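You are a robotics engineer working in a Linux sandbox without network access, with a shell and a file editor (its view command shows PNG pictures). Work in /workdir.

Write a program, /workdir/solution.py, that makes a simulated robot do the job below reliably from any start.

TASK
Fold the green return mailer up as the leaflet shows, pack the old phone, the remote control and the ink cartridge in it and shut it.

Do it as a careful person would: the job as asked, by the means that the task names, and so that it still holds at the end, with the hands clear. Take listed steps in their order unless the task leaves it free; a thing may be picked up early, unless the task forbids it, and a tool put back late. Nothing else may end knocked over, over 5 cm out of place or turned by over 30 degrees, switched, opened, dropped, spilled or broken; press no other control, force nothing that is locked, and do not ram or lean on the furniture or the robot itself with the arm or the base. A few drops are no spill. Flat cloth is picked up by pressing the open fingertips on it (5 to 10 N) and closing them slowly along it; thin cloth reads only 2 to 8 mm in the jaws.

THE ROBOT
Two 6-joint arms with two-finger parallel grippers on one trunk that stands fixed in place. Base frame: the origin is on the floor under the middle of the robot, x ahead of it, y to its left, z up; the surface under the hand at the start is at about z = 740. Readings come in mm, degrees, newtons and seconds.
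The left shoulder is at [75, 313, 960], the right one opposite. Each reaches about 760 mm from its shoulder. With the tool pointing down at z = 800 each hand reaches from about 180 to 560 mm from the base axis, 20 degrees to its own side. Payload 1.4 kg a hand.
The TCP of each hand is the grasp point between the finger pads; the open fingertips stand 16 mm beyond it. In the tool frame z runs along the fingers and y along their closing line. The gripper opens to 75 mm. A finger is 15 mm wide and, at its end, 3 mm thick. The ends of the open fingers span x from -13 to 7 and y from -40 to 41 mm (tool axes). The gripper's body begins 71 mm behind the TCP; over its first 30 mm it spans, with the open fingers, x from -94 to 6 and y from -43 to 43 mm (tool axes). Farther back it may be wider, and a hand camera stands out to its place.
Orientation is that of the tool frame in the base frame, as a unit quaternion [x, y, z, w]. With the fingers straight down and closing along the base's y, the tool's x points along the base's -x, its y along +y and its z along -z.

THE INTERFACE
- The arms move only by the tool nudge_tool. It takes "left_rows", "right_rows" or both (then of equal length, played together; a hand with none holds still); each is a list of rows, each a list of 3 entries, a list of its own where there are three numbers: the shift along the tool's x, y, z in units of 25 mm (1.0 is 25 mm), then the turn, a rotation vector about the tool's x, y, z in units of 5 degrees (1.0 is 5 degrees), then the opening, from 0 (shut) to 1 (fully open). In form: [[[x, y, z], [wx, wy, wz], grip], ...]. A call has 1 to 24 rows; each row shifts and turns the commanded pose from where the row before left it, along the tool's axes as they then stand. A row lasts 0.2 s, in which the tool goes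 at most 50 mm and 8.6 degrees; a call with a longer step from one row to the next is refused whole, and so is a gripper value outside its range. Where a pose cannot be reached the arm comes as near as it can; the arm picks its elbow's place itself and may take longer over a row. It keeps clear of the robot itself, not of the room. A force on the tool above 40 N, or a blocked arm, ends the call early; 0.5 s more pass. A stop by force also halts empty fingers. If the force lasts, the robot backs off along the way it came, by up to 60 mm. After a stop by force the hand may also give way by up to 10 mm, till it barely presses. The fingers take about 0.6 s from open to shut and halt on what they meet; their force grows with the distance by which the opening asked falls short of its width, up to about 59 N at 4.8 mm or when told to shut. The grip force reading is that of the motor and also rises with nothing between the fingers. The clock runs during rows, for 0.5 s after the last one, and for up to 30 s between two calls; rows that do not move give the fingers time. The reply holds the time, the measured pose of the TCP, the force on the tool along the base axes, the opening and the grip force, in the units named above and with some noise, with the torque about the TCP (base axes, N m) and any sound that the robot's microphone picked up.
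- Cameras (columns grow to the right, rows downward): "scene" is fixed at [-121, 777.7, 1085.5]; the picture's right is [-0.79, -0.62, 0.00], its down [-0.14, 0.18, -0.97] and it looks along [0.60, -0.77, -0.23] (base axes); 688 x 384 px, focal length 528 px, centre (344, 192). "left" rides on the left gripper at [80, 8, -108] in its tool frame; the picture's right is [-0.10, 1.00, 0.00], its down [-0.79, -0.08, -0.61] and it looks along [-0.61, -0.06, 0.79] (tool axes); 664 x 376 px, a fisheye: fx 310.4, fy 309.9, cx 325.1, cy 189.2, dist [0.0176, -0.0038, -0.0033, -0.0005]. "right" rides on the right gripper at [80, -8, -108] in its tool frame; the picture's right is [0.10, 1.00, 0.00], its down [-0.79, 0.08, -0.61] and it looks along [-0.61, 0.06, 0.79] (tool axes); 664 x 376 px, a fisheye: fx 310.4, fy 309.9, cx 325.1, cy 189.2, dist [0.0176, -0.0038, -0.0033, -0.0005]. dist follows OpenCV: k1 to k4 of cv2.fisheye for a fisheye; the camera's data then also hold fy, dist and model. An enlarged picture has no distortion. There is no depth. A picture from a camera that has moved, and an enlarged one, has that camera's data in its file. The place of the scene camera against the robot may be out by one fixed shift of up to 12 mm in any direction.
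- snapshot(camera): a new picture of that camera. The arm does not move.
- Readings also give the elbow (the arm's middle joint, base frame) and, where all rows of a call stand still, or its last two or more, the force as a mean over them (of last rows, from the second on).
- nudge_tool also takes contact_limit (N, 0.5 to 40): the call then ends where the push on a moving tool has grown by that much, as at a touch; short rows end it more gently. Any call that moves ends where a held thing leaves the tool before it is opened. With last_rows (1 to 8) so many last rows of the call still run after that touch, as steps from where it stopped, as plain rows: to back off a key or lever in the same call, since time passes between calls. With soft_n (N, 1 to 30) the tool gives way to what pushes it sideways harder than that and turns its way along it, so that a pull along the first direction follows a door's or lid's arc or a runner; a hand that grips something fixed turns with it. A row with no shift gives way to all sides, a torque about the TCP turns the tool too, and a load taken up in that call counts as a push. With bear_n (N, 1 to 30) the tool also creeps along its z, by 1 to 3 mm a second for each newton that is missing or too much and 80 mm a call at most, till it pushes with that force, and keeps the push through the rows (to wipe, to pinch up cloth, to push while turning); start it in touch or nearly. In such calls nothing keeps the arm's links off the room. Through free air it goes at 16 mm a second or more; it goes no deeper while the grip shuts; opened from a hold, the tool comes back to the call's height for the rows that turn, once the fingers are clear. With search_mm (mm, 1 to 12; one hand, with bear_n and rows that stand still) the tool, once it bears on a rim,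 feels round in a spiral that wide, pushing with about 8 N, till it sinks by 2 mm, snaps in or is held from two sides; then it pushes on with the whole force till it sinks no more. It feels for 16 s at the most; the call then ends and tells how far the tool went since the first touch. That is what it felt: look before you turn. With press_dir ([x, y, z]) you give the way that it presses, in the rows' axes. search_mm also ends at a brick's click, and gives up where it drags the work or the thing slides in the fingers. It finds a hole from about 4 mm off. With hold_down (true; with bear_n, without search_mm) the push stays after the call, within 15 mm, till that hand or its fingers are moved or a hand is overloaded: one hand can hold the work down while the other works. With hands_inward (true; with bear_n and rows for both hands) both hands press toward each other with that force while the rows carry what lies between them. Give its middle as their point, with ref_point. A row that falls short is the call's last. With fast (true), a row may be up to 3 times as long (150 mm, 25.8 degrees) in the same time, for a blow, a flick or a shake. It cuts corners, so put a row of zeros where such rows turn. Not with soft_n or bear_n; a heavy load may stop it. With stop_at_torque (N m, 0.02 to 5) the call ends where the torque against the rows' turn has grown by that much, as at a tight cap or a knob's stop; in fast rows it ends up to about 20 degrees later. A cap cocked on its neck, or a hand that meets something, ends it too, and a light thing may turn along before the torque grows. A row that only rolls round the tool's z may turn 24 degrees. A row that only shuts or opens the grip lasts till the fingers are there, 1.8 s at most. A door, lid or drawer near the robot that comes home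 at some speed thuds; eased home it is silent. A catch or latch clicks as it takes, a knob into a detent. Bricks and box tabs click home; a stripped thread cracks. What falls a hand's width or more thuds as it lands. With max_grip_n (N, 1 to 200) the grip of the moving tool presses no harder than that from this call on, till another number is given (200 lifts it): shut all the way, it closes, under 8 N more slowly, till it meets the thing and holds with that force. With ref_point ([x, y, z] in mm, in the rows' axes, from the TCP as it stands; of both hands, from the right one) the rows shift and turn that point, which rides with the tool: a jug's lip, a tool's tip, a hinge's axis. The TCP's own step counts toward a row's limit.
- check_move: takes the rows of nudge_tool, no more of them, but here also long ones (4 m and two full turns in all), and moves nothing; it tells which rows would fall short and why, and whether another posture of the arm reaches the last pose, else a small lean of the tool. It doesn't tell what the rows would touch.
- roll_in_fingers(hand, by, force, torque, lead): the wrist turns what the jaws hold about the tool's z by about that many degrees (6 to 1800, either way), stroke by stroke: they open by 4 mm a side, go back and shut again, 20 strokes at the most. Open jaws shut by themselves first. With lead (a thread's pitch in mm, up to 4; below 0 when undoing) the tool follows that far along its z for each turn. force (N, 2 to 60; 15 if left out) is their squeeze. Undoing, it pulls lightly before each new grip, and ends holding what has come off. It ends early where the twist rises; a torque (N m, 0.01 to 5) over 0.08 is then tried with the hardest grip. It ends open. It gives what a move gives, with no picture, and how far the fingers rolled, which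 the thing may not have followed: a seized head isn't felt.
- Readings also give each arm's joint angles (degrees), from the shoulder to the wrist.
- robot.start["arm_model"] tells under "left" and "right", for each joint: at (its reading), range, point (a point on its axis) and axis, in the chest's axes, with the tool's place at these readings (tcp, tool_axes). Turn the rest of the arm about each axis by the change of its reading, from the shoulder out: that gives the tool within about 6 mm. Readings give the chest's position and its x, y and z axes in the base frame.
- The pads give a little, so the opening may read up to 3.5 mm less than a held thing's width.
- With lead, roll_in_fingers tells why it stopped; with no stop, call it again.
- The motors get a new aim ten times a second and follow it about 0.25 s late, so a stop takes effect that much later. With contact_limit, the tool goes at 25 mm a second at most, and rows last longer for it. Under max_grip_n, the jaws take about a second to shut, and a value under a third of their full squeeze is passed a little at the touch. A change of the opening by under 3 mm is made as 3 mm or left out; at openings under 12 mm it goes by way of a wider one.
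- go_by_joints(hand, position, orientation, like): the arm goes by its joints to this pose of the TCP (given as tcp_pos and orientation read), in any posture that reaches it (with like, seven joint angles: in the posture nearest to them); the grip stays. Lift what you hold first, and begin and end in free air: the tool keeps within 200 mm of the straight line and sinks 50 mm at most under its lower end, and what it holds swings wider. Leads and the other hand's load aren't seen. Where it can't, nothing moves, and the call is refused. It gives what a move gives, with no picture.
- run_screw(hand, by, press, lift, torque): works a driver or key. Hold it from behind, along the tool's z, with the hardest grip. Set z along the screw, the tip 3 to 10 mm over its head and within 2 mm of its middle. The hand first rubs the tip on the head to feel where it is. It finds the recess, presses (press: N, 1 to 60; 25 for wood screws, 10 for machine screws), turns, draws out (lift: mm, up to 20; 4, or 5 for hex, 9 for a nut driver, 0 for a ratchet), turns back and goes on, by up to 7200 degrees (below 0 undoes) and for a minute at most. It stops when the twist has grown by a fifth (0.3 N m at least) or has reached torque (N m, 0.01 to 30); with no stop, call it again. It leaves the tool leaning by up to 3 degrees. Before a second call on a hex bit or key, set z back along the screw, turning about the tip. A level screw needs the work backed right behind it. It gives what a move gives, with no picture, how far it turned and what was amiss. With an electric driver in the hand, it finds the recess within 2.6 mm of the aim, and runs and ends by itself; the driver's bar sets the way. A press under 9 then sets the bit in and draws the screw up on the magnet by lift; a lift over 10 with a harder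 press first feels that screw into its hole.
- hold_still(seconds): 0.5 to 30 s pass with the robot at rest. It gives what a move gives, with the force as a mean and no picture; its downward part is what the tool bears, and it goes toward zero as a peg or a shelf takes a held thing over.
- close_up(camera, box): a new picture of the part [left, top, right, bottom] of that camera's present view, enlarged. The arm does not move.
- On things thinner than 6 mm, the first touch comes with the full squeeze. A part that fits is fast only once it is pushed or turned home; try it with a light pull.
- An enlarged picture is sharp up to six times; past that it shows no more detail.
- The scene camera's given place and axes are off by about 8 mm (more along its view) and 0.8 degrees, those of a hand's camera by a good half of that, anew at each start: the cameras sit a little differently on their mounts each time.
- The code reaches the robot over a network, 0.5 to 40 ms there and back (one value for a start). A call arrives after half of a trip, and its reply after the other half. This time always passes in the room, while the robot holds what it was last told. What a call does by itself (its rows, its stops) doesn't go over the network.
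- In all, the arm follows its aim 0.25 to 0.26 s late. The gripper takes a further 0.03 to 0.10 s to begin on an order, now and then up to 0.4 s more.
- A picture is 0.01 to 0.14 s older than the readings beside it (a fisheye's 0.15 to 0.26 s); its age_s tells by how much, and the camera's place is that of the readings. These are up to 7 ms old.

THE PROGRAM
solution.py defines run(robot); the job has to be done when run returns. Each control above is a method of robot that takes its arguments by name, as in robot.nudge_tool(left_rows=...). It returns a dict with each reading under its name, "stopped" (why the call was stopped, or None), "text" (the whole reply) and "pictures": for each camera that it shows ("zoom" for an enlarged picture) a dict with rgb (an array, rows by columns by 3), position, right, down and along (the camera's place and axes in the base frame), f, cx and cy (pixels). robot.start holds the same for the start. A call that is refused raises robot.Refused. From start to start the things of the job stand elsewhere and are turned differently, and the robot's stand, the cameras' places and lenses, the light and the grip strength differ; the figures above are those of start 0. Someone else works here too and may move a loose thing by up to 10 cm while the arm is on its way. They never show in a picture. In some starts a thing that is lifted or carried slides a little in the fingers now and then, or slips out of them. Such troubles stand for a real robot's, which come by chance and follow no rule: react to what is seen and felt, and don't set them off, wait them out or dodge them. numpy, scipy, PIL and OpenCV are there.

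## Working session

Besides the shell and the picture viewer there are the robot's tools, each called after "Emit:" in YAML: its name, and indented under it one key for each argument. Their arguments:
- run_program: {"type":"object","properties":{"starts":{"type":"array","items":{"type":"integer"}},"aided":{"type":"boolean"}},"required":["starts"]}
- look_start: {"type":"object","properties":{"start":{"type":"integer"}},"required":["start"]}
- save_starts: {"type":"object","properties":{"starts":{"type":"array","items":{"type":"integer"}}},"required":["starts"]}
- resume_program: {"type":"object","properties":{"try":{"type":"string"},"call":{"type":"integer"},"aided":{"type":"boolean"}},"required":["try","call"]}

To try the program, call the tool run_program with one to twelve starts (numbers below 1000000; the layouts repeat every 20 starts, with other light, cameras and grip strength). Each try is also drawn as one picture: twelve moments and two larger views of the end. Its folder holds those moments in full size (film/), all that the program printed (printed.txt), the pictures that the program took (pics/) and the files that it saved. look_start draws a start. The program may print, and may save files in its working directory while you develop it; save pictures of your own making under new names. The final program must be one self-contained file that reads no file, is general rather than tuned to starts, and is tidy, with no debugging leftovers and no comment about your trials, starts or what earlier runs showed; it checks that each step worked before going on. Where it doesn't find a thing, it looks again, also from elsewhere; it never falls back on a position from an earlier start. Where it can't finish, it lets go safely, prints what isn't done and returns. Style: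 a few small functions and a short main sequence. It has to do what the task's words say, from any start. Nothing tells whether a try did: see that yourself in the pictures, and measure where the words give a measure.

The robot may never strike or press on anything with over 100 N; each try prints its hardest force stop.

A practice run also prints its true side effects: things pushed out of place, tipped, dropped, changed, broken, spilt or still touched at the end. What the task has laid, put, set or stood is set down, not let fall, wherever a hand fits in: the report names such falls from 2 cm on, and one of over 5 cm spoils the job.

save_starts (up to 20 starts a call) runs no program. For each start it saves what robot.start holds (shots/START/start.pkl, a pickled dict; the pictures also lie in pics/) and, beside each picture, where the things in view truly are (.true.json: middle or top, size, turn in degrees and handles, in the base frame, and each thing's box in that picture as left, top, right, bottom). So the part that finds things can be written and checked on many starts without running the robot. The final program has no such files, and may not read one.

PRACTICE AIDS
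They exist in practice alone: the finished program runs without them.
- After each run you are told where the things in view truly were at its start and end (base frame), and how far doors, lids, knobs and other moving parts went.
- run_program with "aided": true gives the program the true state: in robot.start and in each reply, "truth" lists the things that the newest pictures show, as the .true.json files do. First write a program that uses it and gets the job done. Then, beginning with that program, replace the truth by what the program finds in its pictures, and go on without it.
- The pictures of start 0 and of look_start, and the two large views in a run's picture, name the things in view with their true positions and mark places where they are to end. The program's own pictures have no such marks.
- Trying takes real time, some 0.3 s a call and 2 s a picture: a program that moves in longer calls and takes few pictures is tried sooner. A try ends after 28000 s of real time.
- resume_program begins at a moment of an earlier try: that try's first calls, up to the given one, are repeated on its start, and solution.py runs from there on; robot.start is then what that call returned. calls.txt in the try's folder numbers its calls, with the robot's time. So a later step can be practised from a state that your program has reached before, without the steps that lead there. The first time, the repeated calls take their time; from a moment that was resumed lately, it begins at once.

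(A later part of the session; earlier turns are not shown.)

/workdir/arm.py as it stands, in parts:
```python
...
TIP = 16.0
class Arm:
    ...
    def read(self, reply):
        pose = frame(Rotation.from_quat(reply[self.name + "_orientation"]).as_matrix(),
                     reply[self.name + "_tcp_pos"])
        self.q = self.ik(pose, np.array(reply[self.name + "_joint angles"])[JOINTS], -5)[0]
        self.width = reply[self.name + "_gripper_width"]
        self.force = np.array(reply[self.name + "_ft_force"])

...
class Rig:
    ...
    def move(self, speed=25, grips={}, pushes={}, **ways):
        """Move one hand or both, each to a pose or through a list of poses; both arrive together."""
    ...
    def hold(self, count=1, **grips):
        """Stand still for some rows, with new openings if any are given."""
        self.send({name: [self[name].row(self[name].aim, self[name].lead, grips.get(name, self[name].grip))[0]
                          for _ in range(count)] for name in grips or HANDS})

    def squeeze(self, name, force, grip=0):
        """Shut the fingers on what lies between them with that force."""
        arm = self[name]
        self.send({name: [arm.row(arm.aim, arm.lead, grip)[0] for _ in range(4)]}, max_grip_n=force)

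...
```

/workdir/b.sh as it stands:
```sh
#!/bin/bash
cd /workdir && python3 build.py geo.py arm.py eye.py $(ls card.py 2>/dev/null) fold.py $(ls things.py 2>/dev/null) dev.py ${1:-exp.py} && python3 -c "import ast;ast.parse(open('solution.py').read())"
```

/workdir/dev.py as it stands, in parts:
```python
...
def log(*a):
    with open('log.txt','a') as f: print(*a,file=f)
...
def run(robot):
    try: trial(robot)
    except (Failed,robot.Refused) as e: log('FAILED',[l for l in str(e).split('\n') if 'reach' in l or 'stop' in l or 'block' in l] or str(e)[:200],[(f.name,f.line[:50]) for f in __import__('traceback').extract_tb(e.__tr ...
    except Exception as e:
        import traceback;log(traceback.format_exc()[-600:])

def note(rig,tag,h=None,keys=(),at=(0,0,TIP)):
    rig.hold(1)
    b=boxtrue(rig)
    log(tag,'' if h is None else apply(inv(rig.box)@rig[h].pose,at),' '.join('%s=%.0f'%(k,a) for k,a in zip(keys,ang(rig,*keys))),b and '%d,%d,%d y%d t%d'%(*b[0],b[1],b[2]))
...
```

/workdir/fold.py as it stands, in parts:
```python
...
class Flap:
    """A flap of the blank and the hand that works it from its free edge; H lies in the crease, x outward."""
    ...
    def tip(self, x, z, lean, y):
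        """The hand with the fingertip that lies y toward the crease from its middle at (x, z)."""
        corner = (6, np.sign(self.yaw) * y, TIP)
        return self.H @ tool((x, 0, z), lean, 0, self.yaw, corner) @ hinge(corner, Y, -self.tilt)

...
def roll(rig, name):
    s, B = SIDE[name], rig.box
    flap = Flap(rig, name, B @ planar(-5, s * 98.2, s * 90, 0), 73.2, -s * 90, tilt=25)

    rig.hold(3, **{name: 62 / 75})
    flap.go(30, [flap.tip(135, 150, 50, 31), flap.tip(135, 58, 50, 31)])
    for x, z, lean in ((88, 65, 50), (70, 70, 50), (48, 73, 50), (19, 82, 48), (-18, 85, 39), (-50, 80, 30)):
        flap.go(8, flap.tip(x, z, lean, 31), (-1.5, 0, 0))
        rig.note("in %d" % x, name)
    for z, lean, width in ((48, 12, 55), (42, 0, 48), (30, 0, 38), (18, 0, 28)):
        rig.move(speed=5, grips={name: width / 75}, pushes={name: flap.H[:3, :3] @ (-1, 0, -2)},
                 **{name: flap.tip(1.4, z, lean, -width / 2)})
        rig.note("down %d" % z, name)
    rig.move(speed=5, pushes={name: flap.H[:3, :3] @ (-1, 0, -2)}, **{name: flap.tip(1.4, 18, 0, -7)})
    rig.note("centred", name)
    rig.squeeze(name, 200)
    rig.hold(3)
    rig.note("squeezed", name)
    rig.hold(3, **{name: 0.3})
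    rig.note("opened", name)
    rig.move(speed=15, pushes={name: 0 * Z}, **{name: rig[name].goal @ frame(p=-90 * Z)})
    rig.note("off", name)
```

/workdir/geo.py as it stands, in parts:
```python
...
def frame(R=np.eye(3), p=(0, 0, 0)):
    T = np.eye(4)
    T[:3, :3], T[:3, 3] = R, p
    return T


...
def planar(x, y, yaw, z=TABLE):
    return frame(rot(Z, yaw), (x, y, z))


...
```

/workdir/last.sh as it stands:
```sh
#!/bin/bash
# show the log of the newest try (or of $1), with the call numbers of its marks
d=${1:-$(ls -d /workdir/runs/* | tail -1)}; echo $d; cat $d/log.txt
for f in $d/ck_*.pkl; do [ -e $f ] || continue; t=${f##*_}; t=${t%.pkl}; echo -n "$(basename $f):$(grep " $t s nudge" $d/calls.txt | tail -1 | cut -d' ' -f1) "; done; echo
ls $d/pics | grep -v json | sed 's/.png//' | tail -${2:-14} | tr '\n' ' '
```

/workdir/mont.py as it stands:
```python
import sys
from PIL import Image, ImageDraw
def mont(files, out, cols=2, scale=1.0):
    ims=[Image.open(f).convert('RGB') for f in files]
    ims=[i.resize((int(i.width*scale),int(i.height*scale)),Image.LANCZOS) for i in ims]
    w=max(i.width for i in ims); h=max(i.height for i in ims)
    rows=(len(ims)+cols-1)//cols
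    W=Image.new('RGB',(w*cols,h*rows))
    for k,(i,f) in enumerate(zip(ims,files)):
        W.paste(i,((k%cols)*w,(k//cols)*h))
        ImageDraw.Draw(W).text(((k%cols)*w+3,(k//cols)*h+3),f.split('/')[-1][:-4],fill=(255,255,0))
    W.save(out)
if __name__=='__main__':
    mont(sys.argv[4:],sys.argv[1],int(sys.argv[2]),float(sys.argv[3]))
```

```bash
cd /workdir && ./last.sh | tail -n +8; d=$(ls -d runs/* | tail -1); python3 mont.py v/a.png 2 0.7 $d/pics/*zoom.png
```

```text
in -50 L[ 0 74 76] off[-0 -2  9] w62 lo=90 li=74
down 48 L[ 0 72 61] off[-0 -1  5] w55 lt=10 li=98 [334,20,741 y2 t0]
down 42 L[-0 74 51] off[-1 -2  6] w48 li=118 [334,19,741 y3 t0]
down 30 L[-1 79 38] off[-1 -1  5] w38 rbe=93 li=135
down 18 L[ 1 84 31] off[ 0 -0  0] w27 lt=29 li=130 [334,18,741 y3 t0]
centred L[ 1 85 22] off[ 1 -7  2] w27 lt=33 li=128
squeezed L[ 2 92 20] off[ 1 -0 -0] w8 lt=57 li=122 [334,18,742 y3 t0]
FAILED ["left hand out of reach, approached as far as the arm can: row 1 (row 1: the arm can't take that pose from this posture; short by 0.0 mm and 3.0 degrees)"] [('roll', 'rig.hold(3, **{name: 0.3})'), ('hold', 'self.send({name: [self[name].row(self[name].aim, s')]
ls: cannot access '/workdir/runs/044_start5/pics': No such file or directory
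Traceback (most recent call last):
  File "/workdir/mont.py", line 14, in <module>
    mont(sys.argv[4:],sys.argv[1],int(sys.argv[2]),float(sys.argv[3]))
    ~~~~^^^^^^^^^^^^^^^^^^^^^^^^^^^^^^^^^^^^^^^^^^^^^^^^^^^^^^^^^^^^^^
  File "/workdir/mont.py", line 4, in mont
    ims=[Image.open(f).convert('RGB') for f in files]
         ~~~~~~~~~~^^^
FileNotFoundError: [Errno 2] No such file or directory: 'runs/044_start5/pics/*zoom.png'
```

```bash
cd /workdir
python3 - <<'E'
s=open('fold.py').read()
a=s.index('''    rig.move(speed=5, pushes={name: flap.H[:3, :3] @ (-1, 0, -2)}, **{name: flap.tip(1.4, 18, 0, -7)})''')
s=s[:a]+'''    rig.move(speed=5, **{name: flap.tip(1.4, 20, 0, -7)})
    rig.hold(4, **{name: 12 / 75})
    rig.note("centred %s" % rig[name].q, name)
    flap = Flap(rig, name, B @ planar(15, s * 98.2, s * 90, 0), 73.2, -s * 90, tilt=40)
    rig.move(speed=5, **{name: flap.tip(1.4, 16, 0, -5)})
    rig.note("tilted %s" % rig[name].q, name)
    rig[name].pusher = np.array([6, 0, -71])
    for force in (5, 12, 20, 27):
        rig.move(speed=3, pushes={name: -force * Z}, **{name: [flap.tip(1.4, 11, 0, -5)] * 3})
        rig.note("palm %d %s" % (force, rig[name].force), name)
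    rig.squeeze(name, 200)
    rig.note("squeezed", name)
    rig.move(speed=3, pushes={name: 0 * Z}, **{name: [flap.tip(1.4, 16, 0, -5)] * 3})
    rig[name].pusher = TIP * Z
    rig.hold(3, **{name: 0.35})
    rig.note("opened", name)
    rig.move(speed=15, **{name: rig[name].goal @ frame(p=-110 * Z)})
    rig.note("off", name)
'''
open('fold.py','w').write(s)
s=open('dev.py').read()
s=s.replace("""    except (Failed,robot.Refused) as e: log(""","""    except (Failed,robot.Refused) as e: open('fail.txt','w').write(str(e));log(""")
open('dev.py','w').write(s)
E
./b.sh
```

```text
(no output)
```

Emit:
resume_program:
  try: "042_start5"
  call: 318
  aided: true

```text
start 5: the program ran to its end; ended at 524 s after 31 calls; force stops 0; side effects: return box right back ear is still touched; return box left side is still touched; return box left inner is still touched; return box left roll is still touched; picture: runs/045_start5/film.png
truly, at the start (base frame, mm): green return mailer middle [303.0, 58.0, 741.0], turned -92.0 degrees; old phone middle [527.0, -242.0, 748.0], turned -64.0 degrees; green return mailer inside top [307.0, 57.0, 743.0], turned -92.0 degrees; remote control middle [517.0, 308.0, 748.0], turned -3.0 degrees; ink cartridge middle [599.0, 212.0, 748.0], turned -90.0 degrees; green return mailer right wall top middle [297.0, -117.0, 741.0], turned to 0.0 degrees (shut 90.0, open 0.0); green return mailer right outer wall middle [298.0, -77.0, 741.0], turned to -0.0 degrees (shut 90.0, open 0.0); green return mailer right inner wall middle [295.0, -156.0, 741.0], turned to 0.0 degrees (shut 90.0, open 0.0); green return mailer right back ear middle [390.0, -66.0, 741.0], turned to 0.0 degrees (shut 90.0, open 0.0);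 green return mailer right front ear middle [207.0, -59.0, 741.0], turned to -0.0 degrees (shut 90.0, open 0.0); green return mailer right lid wing middle [483.0, -63.0, 741.0], turned to 0.0 degrees (shut 90.0, open 0.0); green return mailer back wall middle [397.0, 54.0, 741.0], turned to -0.0 degrees (shut 90.0, open 0.0); green return mailer front wall middle [211.0, 61.0, 741.0], turned to -0.0 degrees (shut 90.0, open 0.0); green return mailer lid middle [488.0, 51.0, 741.0], turned to -0.0 degrees (shut 90.0, open 0.0); green return mailer left inner wall middle [311.0, 271.0, 741.0], turned to 0.0 degrees (shut 90.0, open 0.0); green return mailer left back ear middle [399.0, 174.0, 741.0], turned to 0.0 degrees (shut 90.0, open 0.0)
truly, at the end (base frame, mm): green return mailer middle [337.0, 19.0, 741.0], turned -89.0 degrees; old phone middle [527.0, -242.0, 748.0], turned -64.0 degrees; green return mailer inside top [341.0, 19.0, 743.0], turned -89.0 degrees; remote control middle [517.0, 308.0, 748.0], turned -3.0 degrees; ink cartridge middle [599.0, 212.0, 748.0], turned -90.0 degrees; green return mailer left outer wall middle [335.0, 118.0, 778.0], turned to 90.3 degrees (shut 90.0, open 0.0); green return mailer left inner wall middle [335.0, 111.0, 781.0], turned to 110.2 degrees (shut 90.0, open 0.0); green return mailer right back ear middle [370.0, -74.0, 777.0], turned to 91.3 degrees (shut 90.0, open 0.0); green return mailer left back ear middle [367.0, 115.0, 777.0], turned to 89.8 degrees (shut 90.0, open 0.0); green return mailer left front ear middle [299.0, 114.0, 780.0], turned to 89.9 degrees (shut 90.0, open 0.0); green return mailer left wall top middle [335.0, 114.0, 816.0], turned to 68.8 degrees (shut 90.0, open 0.0); green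 return mailer right lid wing middle [398.0, -94.0, 869.0], turned to -0.3 degrees (shut 90.0, open 0.0); green return mailer right front ear middle [303.0, -77.0, 780.0], turned to 88.9 degrees (shut 90.0, open 0.0); green return mailer right outer wall middle [339.0, -116.0, 742.0], turned to 0.1 degrees (shut 90.0, open 0.0); green return mailer back wall middle [394.0, 20.0, 778.0], turned to 89.6 degrees (shut 90.0, open 0.0); green return mailer right wall top middle [340.0, -155.0, 742.0], turned to 0.3 degrees (shut 90.0, open 0.0)
truly, parts that move: green return mailer right wall top turns from 90 (shut) to 0 (open) degrees: 0 at the start, 0 to 0.3 on the way, 0.3 at the end; green return mailer right outer wall turns from 90 (shut) to 0 (open) degrees: -0 at the start, -0 to 0.2 on the way, 0.1 at the end; green return mailer right inner wall turns from 90 (shut) to 0 (open) degrees: 0 at the start, 0 to 0 on the way, -0 at the end; green return mailer right back ear turns from 90 (shut) to 0 (open) degrees: 0 at the start, 0 to 92.9 on the way, 91.3 at the end; green return mailer right front ear turns from 90 (shut) to 0 (open) degrees: -0 at the start, -0 to 89 on the way, 88.9 at the end; green return mailer right lid wing turns from 90 (shut) to 0 (open) degrees: 0 at the start, -0.3 to 0 on the way, -0.3 at the end; green return mailer back wall turns from 90 (shut) to 0 (open) degrees: -0 at the start, -0 to 89.7 on the way, 89.6 at the end; green return mailer front wall turns from 90 (shut) to 0 (open) degrees: -0 at the start, -0 to 82.4 on the way, 82.4 at the end
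```

```bash
cd /workdir && ./last.sh | tail -n +11; d=$(ls -d runs/* | tail -1); grep -v "^left_\|^right_\|^chest\|truth" $d/fail.txt | cut -c1-250 | head -20; python3 mont.py v/a.png 2 0.7 $d/pics/*zoom.png 2>/dev/null
```

```text
down 30 L[-0 79 38] off[-1 -1  5] w38 li=135 [334,19,741 y3 t0]
down 18 L[ 2 84 30] off[-0 -0  0] w27 rbe=93 lt=29 li=130
centred [ 40.3  18.7 134.1   5.3 107.9  40.1] L[ 3 92 25] off[ 0 -0  0] w11 lt=56 li=121 [335,18,741 y3 t0]
tilted [ 44.   18.6 143.  -12.3 117.   39.3] L[13 94 20] off[-6 -1  1] w11 lt=68 li=111 [337,20,741 y1 t0]
palm 5 [-6.2  3.4 22.9] L[14 94 20] off[-5 -1  5] w11 rbe=91 [337,19,741 y1 t0]
FAILED ["left hand out of reach, approached as far as the arm can: row 2 (row 2: the arm would meet the robot's body; short by 8.0 mm and 2.0 degrees)"] [('roll', 'rig.move(speed=3, pushes={name: -force * Z}, **{na'), ('move', 'self.play(paths, grips, pushes)')]

a move was cut short: time_s: 524.1
left hand out of reach, approached as far as the arm can: row 2 (row 2: the arm would meet the robot's body; short by 8.0 mm and 2.0 degrees)
left joints allow a turn about the tool's z of: [120.0, -80.0]ls: cannot access '/workdir/runs/045_start5/pics': No such file or directory
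```

```bash
cd /workdir && ls && wc -l *.py && cat geo.py arm.py
```

```text
arm.py
b.sh
build.py
cal1.py
cal2.py
cal3.py
col.npy
dev.py
exp.py
eye.py
fitcol.py
fold.py
geo.py
last.sh
lay.py
lib.py
mont.py
pics
rch.py
rect.py
runs
shots
solution.py
start0
t.py
t2.py
v
vis.py
  247 arm.py
    5 build.py
   20 cal1.py
   41 cal2.py
   15 cal3.py
  106 dev.py
    4 exp.py
  145 eye.py
   54 fitcol.py
  254 fold.py
   88 geo.py
    8 lay.py
   59 lib.py
   14 mont.py
   14 rch.py
   25 rect.py
  846 solution.py
   16 t.py
   32 t2.py
   68 vis.py
 2061 total
import cv2
import numpy as np
from scipy.spatial.transform import Rotation

# ---------------------------------------------------------------- geometry

X, Y, Z = np.eye(3)
DOWN = np.diag([-1.0, 1.0, -1.0])
TABLE = 740.0
HANDS = ("left", "right")
SIDE = {"left": 1, "right": -1}


class Failed(Exception):
    """A step did not work and cannot be put right."""


def unit(v):
    v = np.asarray(v, float)
    return v / np.linalg.norm(v)


def rot(axis, degrees):
    return Rotation.from_rotvec(unit(axis) * np.radians(degrees)).as_matrix()


def rotvec(R):
    return np.degrees(Rotation.from_matrix(R).as_rotvec())


def frame(R=np.eye(3), p=(0, 0, 0)):
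    T = np.eye(4)
    T[:3, :3], T[:3, 3] = R, p
    return T


def inv(T):
    return frame(T[:3, :3].T, -T[:3, :3].T @ T[:3, 3])


def apply(T, points):
    return np.asarray(points, float) @ T[:3, :3].T + T[:3, 3]


def hinge(point, axis, degrees):
    R = rot(axis, degrees)
    return frame(R, point - R @ np.asarray(point, float))


def twist(x):
    return frame(Rotation.from_rotvec(np.radians(x[3:6])).as_matrix(), x[:3])


def gap(A, B):
    """Shift and turn that lead from pose A to pose B, in the outer frame."""
    return np.r_[B[:3, 3] - A[:3, 3], rotvec(B[:3, :3] @ A[:3, :3].T)]


def blend(A, B, t):
    d = gap(A, B) * t
    return frame(twist(d)[:3, :3] @ A[:3, :3], A[:3, 3] + d[:3])


def planar(x, y, yaw, z=TABLE):
    return frame(rot(Z, yaw), (x, y, z))


def heading(T):
    return np.degrees(np.arctan2(T[1, 0], T[0, 0]))


def square(axes):
    u, _, vt = np.linalg.svd(np.array(axes, float).T)
    return u @ vt


def minimise(misses, x, soft, rounds):
    """Gauss-Newton that discounts misses beyond `soft`: the best x, its misses and its covariance."""
    x = np.array(x, float)
    for _ in range(rounds):
        r = misses(x)
        J = np.array([(misses(x + d) - r) / 0.01 for d in 0.01 * np.eye(len(x))]).T
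        for _ in range(4):
            weighted = J.T / (1 + (r / soft) ** 2)
            step = -np.linalg.solve(weighted @ J, weighted @ r)
            x, r = x + step, r + J @ step
    return x, misses(x), np.linalg.inv(weighted @ J)

from geo import *
# -------------------------------------------------------------------- arms

JOINTS = [0, 1, 3, 4, 5, 6]
FRICTION = np.array([0.37, 0.3, 0.83, 0.6, 0.65, 0.6])  # degrees that an unloaded joint trails its aim
LOAD_FRICTION = np.array([0, 0.72, 0, 1.2, 0, 0])
STIFFNESS = np.array([80, 80, 80, 10, 10, 10]) * 1000 * np.radians(1) ** 2  # N mm for a degree of lag and of turn
TIP = 16.0


class Arm:
    """Kinematics of one arm, with the errors of its joints and of its camera's mount."""

    def __init__(self, start, name):
        model, chest = start["arm_model"][name], np.array(start["chest position"])
        self.name = name
        self.home = np.array(model["at"])[JOINTS]
        self.range = np.array(model["range"])[JOINTS]
        self.points = np.array(model["point"])[JOINTS] + chest
        self.axes = np.array([unit(model["axis"][j]) for j in JOINTS])
        self.cross = [np.cross(np.eye(3), a) for a in self.axes]
        self.tool = frame(square(model["tool_axes"]), model["tcp"] + chest)
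        self.q = self.home
        self.read(start)
        self.given_mount = inv(self.fk(self.q)) @ camera_pose(start["pictures"][name])
        self.set_errors(np.zeros(18))
        self.grip = 1.0
        self.restart()

    def set_errors(self, errors):
        self.errors = errors
        self.offset, self.shift, self.sag = errors[:6], errors[6:9], errors[9:12]
        self.mount = frame(twist(errors[12:])[:3, :3] @ self.given_mount[:3, :3],
                           self.given_mount[:3, 3] + errors[12:15])

    def read(self, reply):
        pose = frame(Rotation.from_quat(reply[self.name + "_orientation"]).as_matrix(),
                     reply[self.name + "_tcp_pos"])
        self.q = self.ik(pose, np.array(reply[self.name + "_joint angles"])[JOINTS], -5)[0]
        self.width = reply[self.name + "_gripper_width"]
        self.force = np.array(reply[self.name + "_ft_force"])

    def restart(self):
        """Take the present posture as the commanded one."""
        self.aim, self.lead, self.push = self.q, np.zeros(6), np.zeros(3)
        self.pusher = np.array([0, 0, TIP])
        self.command = self.fk(self.q)

    def chain(self, q):
        R, p, points, axes = np.eye(3), np.zeros(3), [], []
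        for point, axis, K, t in zip(self.points, self.axes, self.cross, np.radians(q - self.home)):
            points.append(R @ point + p)
            axes.append(R @ axis)
            R = R @ (np.eye(3) + np.sin(t) * K + (1 - np.cos(t)) * K @ K)
            p = points[-1] - R @ point
        return frame(R, p) @ self.tool, np.array(points), np.array(axes)

    def fk(self, q):
        return self.chain(q)[0]

    def jacobian(self, q):
        T, points, axes = self.chain(q)
        return T, np.vstack([np.radians(np.cross(axes, T[:3, 3] - points).T), axes.T])

    def ik(self, pose, q, margin=0.0):
        weight = np.array([1, 1, 1, 3, 3, 3.0])
        for _ in range(40):
            T, J = self.jacobian(q)
            miss, J = gap(T, pose) * weight, J * weight[:, None]
            if np.linalg.norm(miss) < 0.03:
                break
            step = np.linalg.solve(J.T @ J + 0.02 * np.eye(6), J.T @ miss)
            q = np.clip(q + step * min(1, 20 / np.abs(step).max()),
                        self.range[:, 0] + margin, self.range[:, 1] - margin)
        return q, np.linalg.norm(miss)

    def load(self, q):
        """Each joint's lever on the hand's weight, in units of 300 mm."""
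        T, points, axes = self.chain(q)
        return (np.cross(apply(T, (-38, 0, -110)) - points, -Z / 300) * axes).sum(1)

    def friction(self, q):
        return FRICTION + LOAD_FRICTION * np.abs(self.load(q))

    def bend(self, q):
        """True joint angles less the read ones."""
        return self.offset + np.r_[0, self.sag, 0, 0] * self.load(q)

    def true(self, q):
        return frame(p=self.shift) @ self.fk(q + self.bend(q))

    def solve(self, pose, q):
        """Joint readings at which the tool truly stands at the pose, and by how much it misses."""
        miss = 0
        for _ in range(2):
            bend = self.bend(q)
            q, miss = self.ik(frame(p=-self.shift) @ pose, q + bend, -4)
            q = q - bend
        kept = np.clip(q, self.range[:, 0] + 2.5, self.range[:, 1] - 2.5)
        return kept, miss + 4 * np.abs(kept - q).sum()

    @property
    def pose(self):
        return self.true(self.q)

    @property
    def goal(self):
        return self.true(self.aim)

    def row(self, aim, lead, grip):
        """The next row toward the given joint aim, and whether it gets there."""
        T, J = self.jacobian(aim)
        effort = np.r_[self.push, np.radians(np.cross(T[:3, :3] @ self.pusher, self.push))] @ J
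        target = self.fk(aim + lead + effort / STIFFNESS)
        step = gap(self.command, target)
        part = min(1, 48 / (np.linalg.norm(step[:3]) + 1e-9), 8.3 / (np.linalg.norm(step[3:]) + 1e-9))
        back = self.command[:3, :3].T
        self.command = blend(self.command, target, part)
        self.aim, self.lead, self.grip = aim, lead, grip
        return [(back @ step[:3] * part / 25).tolist(), (back @ step[3:] * part / 5).tolist(), float(grip)], part == 1

    def lead_for(self, aim):
        """The lead that overcomes each joint's friction on the way to the aim."""
        friction = self.friction(aim)
        return np.clip(self.lead + 8 * (aim - self.aim), -friction, friction)


def camera_pose(picture):
    return frame(square([picture["right"], picture["down"], picture["along"]]), picture["position"])


def steps(start, poses, speed):
    """Poses at most `speed` mm apart along a path through the given ones."""
    path = []
    for pose in poses:
        d = gap(start, pose)
        n = int(np.ceil(max(np.linalg.norm(d[:3]) / speed, np.linalg.norm(d[3:]) / min(7, speed / 2), 1e-6)))
        path += [blend(start, pose, (i + 1) / n) for i in range(n)]
        start = pose
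    return path


class Rig:
    """The robot: moves in true poses, and keeps what is known of the mailer."""

    def __init__(self, robot):
        self.robot = robot
        self.arms = {name: Arm(robot.start, name) for name in HANDS}
        self.heard = []

    def __getitem__(self, name):
        return self.arms[name]

    def send(self, rows, **options):
        count = len(next(iter(rows.values())))
        for first in range(0, count, 24):
            reply = self.robot.nudge_tool(**{name + "_rows": r[first:first + 24] for name, r in rows.items()},
                                          **options)
            self.reply = reply
            self.heard += [str(reply[key]) for key in reply if "sound" in key or "hear" in key]
            for arm in self.arms.values():
                arm.read(reply)
            if reply["stopped"] or any("out of reach" in key for key in reply):
                for name in rows:
                    self[name].restart()
                if "held thing left" in str(reply["stopped"]):
                    return
                raise Failed("a move was cut short: " + reply["text"])

    def play(self, paths, grips, pushes):
        """Play paths of equal length, one pose to a row, while the pushes change evenly to the given ones."""
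        rows = {name: [] for name in paths}
        plans = {}
        for name, path in paths.items():
            q, plans[name] = self[name].aim, []
            for pose in path:
                q, miss = self[name].solve(pose, q)
                if miss > 8:
                    raise Failed("the %s hand cannot reach %s %s" % (name, pose[:3, 3].round(), q.round()))
                plans[name].append(q)
        for done, aims in enumerate(zip(*plans.values())):
            for name, push in pushes.items():
                self[name].push = self[name].push + (push - self[name].push) / (len(plans[name]) - done)
            leads = [self[name].lead_for(aim) for name, aim in zip(plans, aims)]
            there = False
            while not there:
                there = True
                for name, aim, lead in zip(plans, aims, leads):
                    row, reached = self[name].row(aim, lead, grips.get(name, self[name].grip))
                    rows[name].append(row)
                    there &= reached
        self.send(rows)

    def move(self, speed=25, grips={}, pushes={}, **ways):
        """Move one hand or both, each to a pose or through a list of poses; both arrive together."""
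        paths = {name: steps(self[name].goal, way if isinstance(way, list) else [way], speed)
                 for name, way in ways.items()}
        count = max(map(len, paths.values()))
        for name, path in paths.items():
            path = [self[name].goal] + path
            at = np.arange(1, count + 1) * (len(path) - 1) / count
            paths[name] = [blend(path[min(int(t), len(path) - 2)], path[min(int(t), len(path) - 2) + 1],
                                 t - min(int(t), len(path) - 2)) for t in at]
        self.play(paths, grips, pushes)

    def hold(self, count=1, **grips):
        """Stand still for some rows, with new openings if any are given."""
        self.send({name: [self[name].row(self[name].aim, self[name].lead, grips.get(name, self[name].grip))[0]
                          for _ in range(count)] for name in grips or HANDS})

    def squeeze(self, name, force, grip=0):
        """Shut the fingers on what lies between them with that force."""
        arm = self[name]
        self.send({name: [arm.row(arm.aim, arm.lead, grip)[0] for _ in range(4)]}, max_grip_n=force)

    def settle(self, *names, within=0.8, tries=5):
        """In free air: work each joint up to its aim."""
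        before = {name: np.inf for name in names}
        self.hold(1)
        for _ in range(tries):
            rows = {}
            for name in names:
                arm = self[name]
                off = gap(arm.pose, arm.goal)
                if np.linalg.norm(off[:3]) > within or np.linalg.norm(off[3:]) > within:
                    miss, friction = arm.aim - arm.q, arm.friction(arm.q)
                    stuck = np.abs(arm.q - before[name]) < 0.02
                    lead = np.where(miss * arm.lead > 0, arm.lead + miss + 0.15 * stuck * friction * np.sign(miss),
                                    0.85 * friction * np.sign(miss))
                    lead = np.clip(np.where(np.abs(miss) > 0.06 + 0.1 * (np.arange(6) > 2), lead, arm.lead), -3, 3)
                    rows[name], before[name] = [arm.row(arm.aim, lead, arm.grip)[0] for _ in range(3)], arm.q
            if not rows:
                return
            self.send(rows)

    def look(self, name):
        """A picture of a hand's camera, with the joint readings that belong to it."""
        picture = self.robot.snapshot(camera=name)["pictures"][name]
        arm = self[name]
        picture["hand"] = name
        picture["q"] = arm.ik(camera_pose(picture) @ inv(arm.given_mount), arm.q, -5)[0]
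        return picture

    def camera(self, picture):
        arm = self[picture["hand"]]
        return arm.true(picture["q"]) @ arm.mount
```

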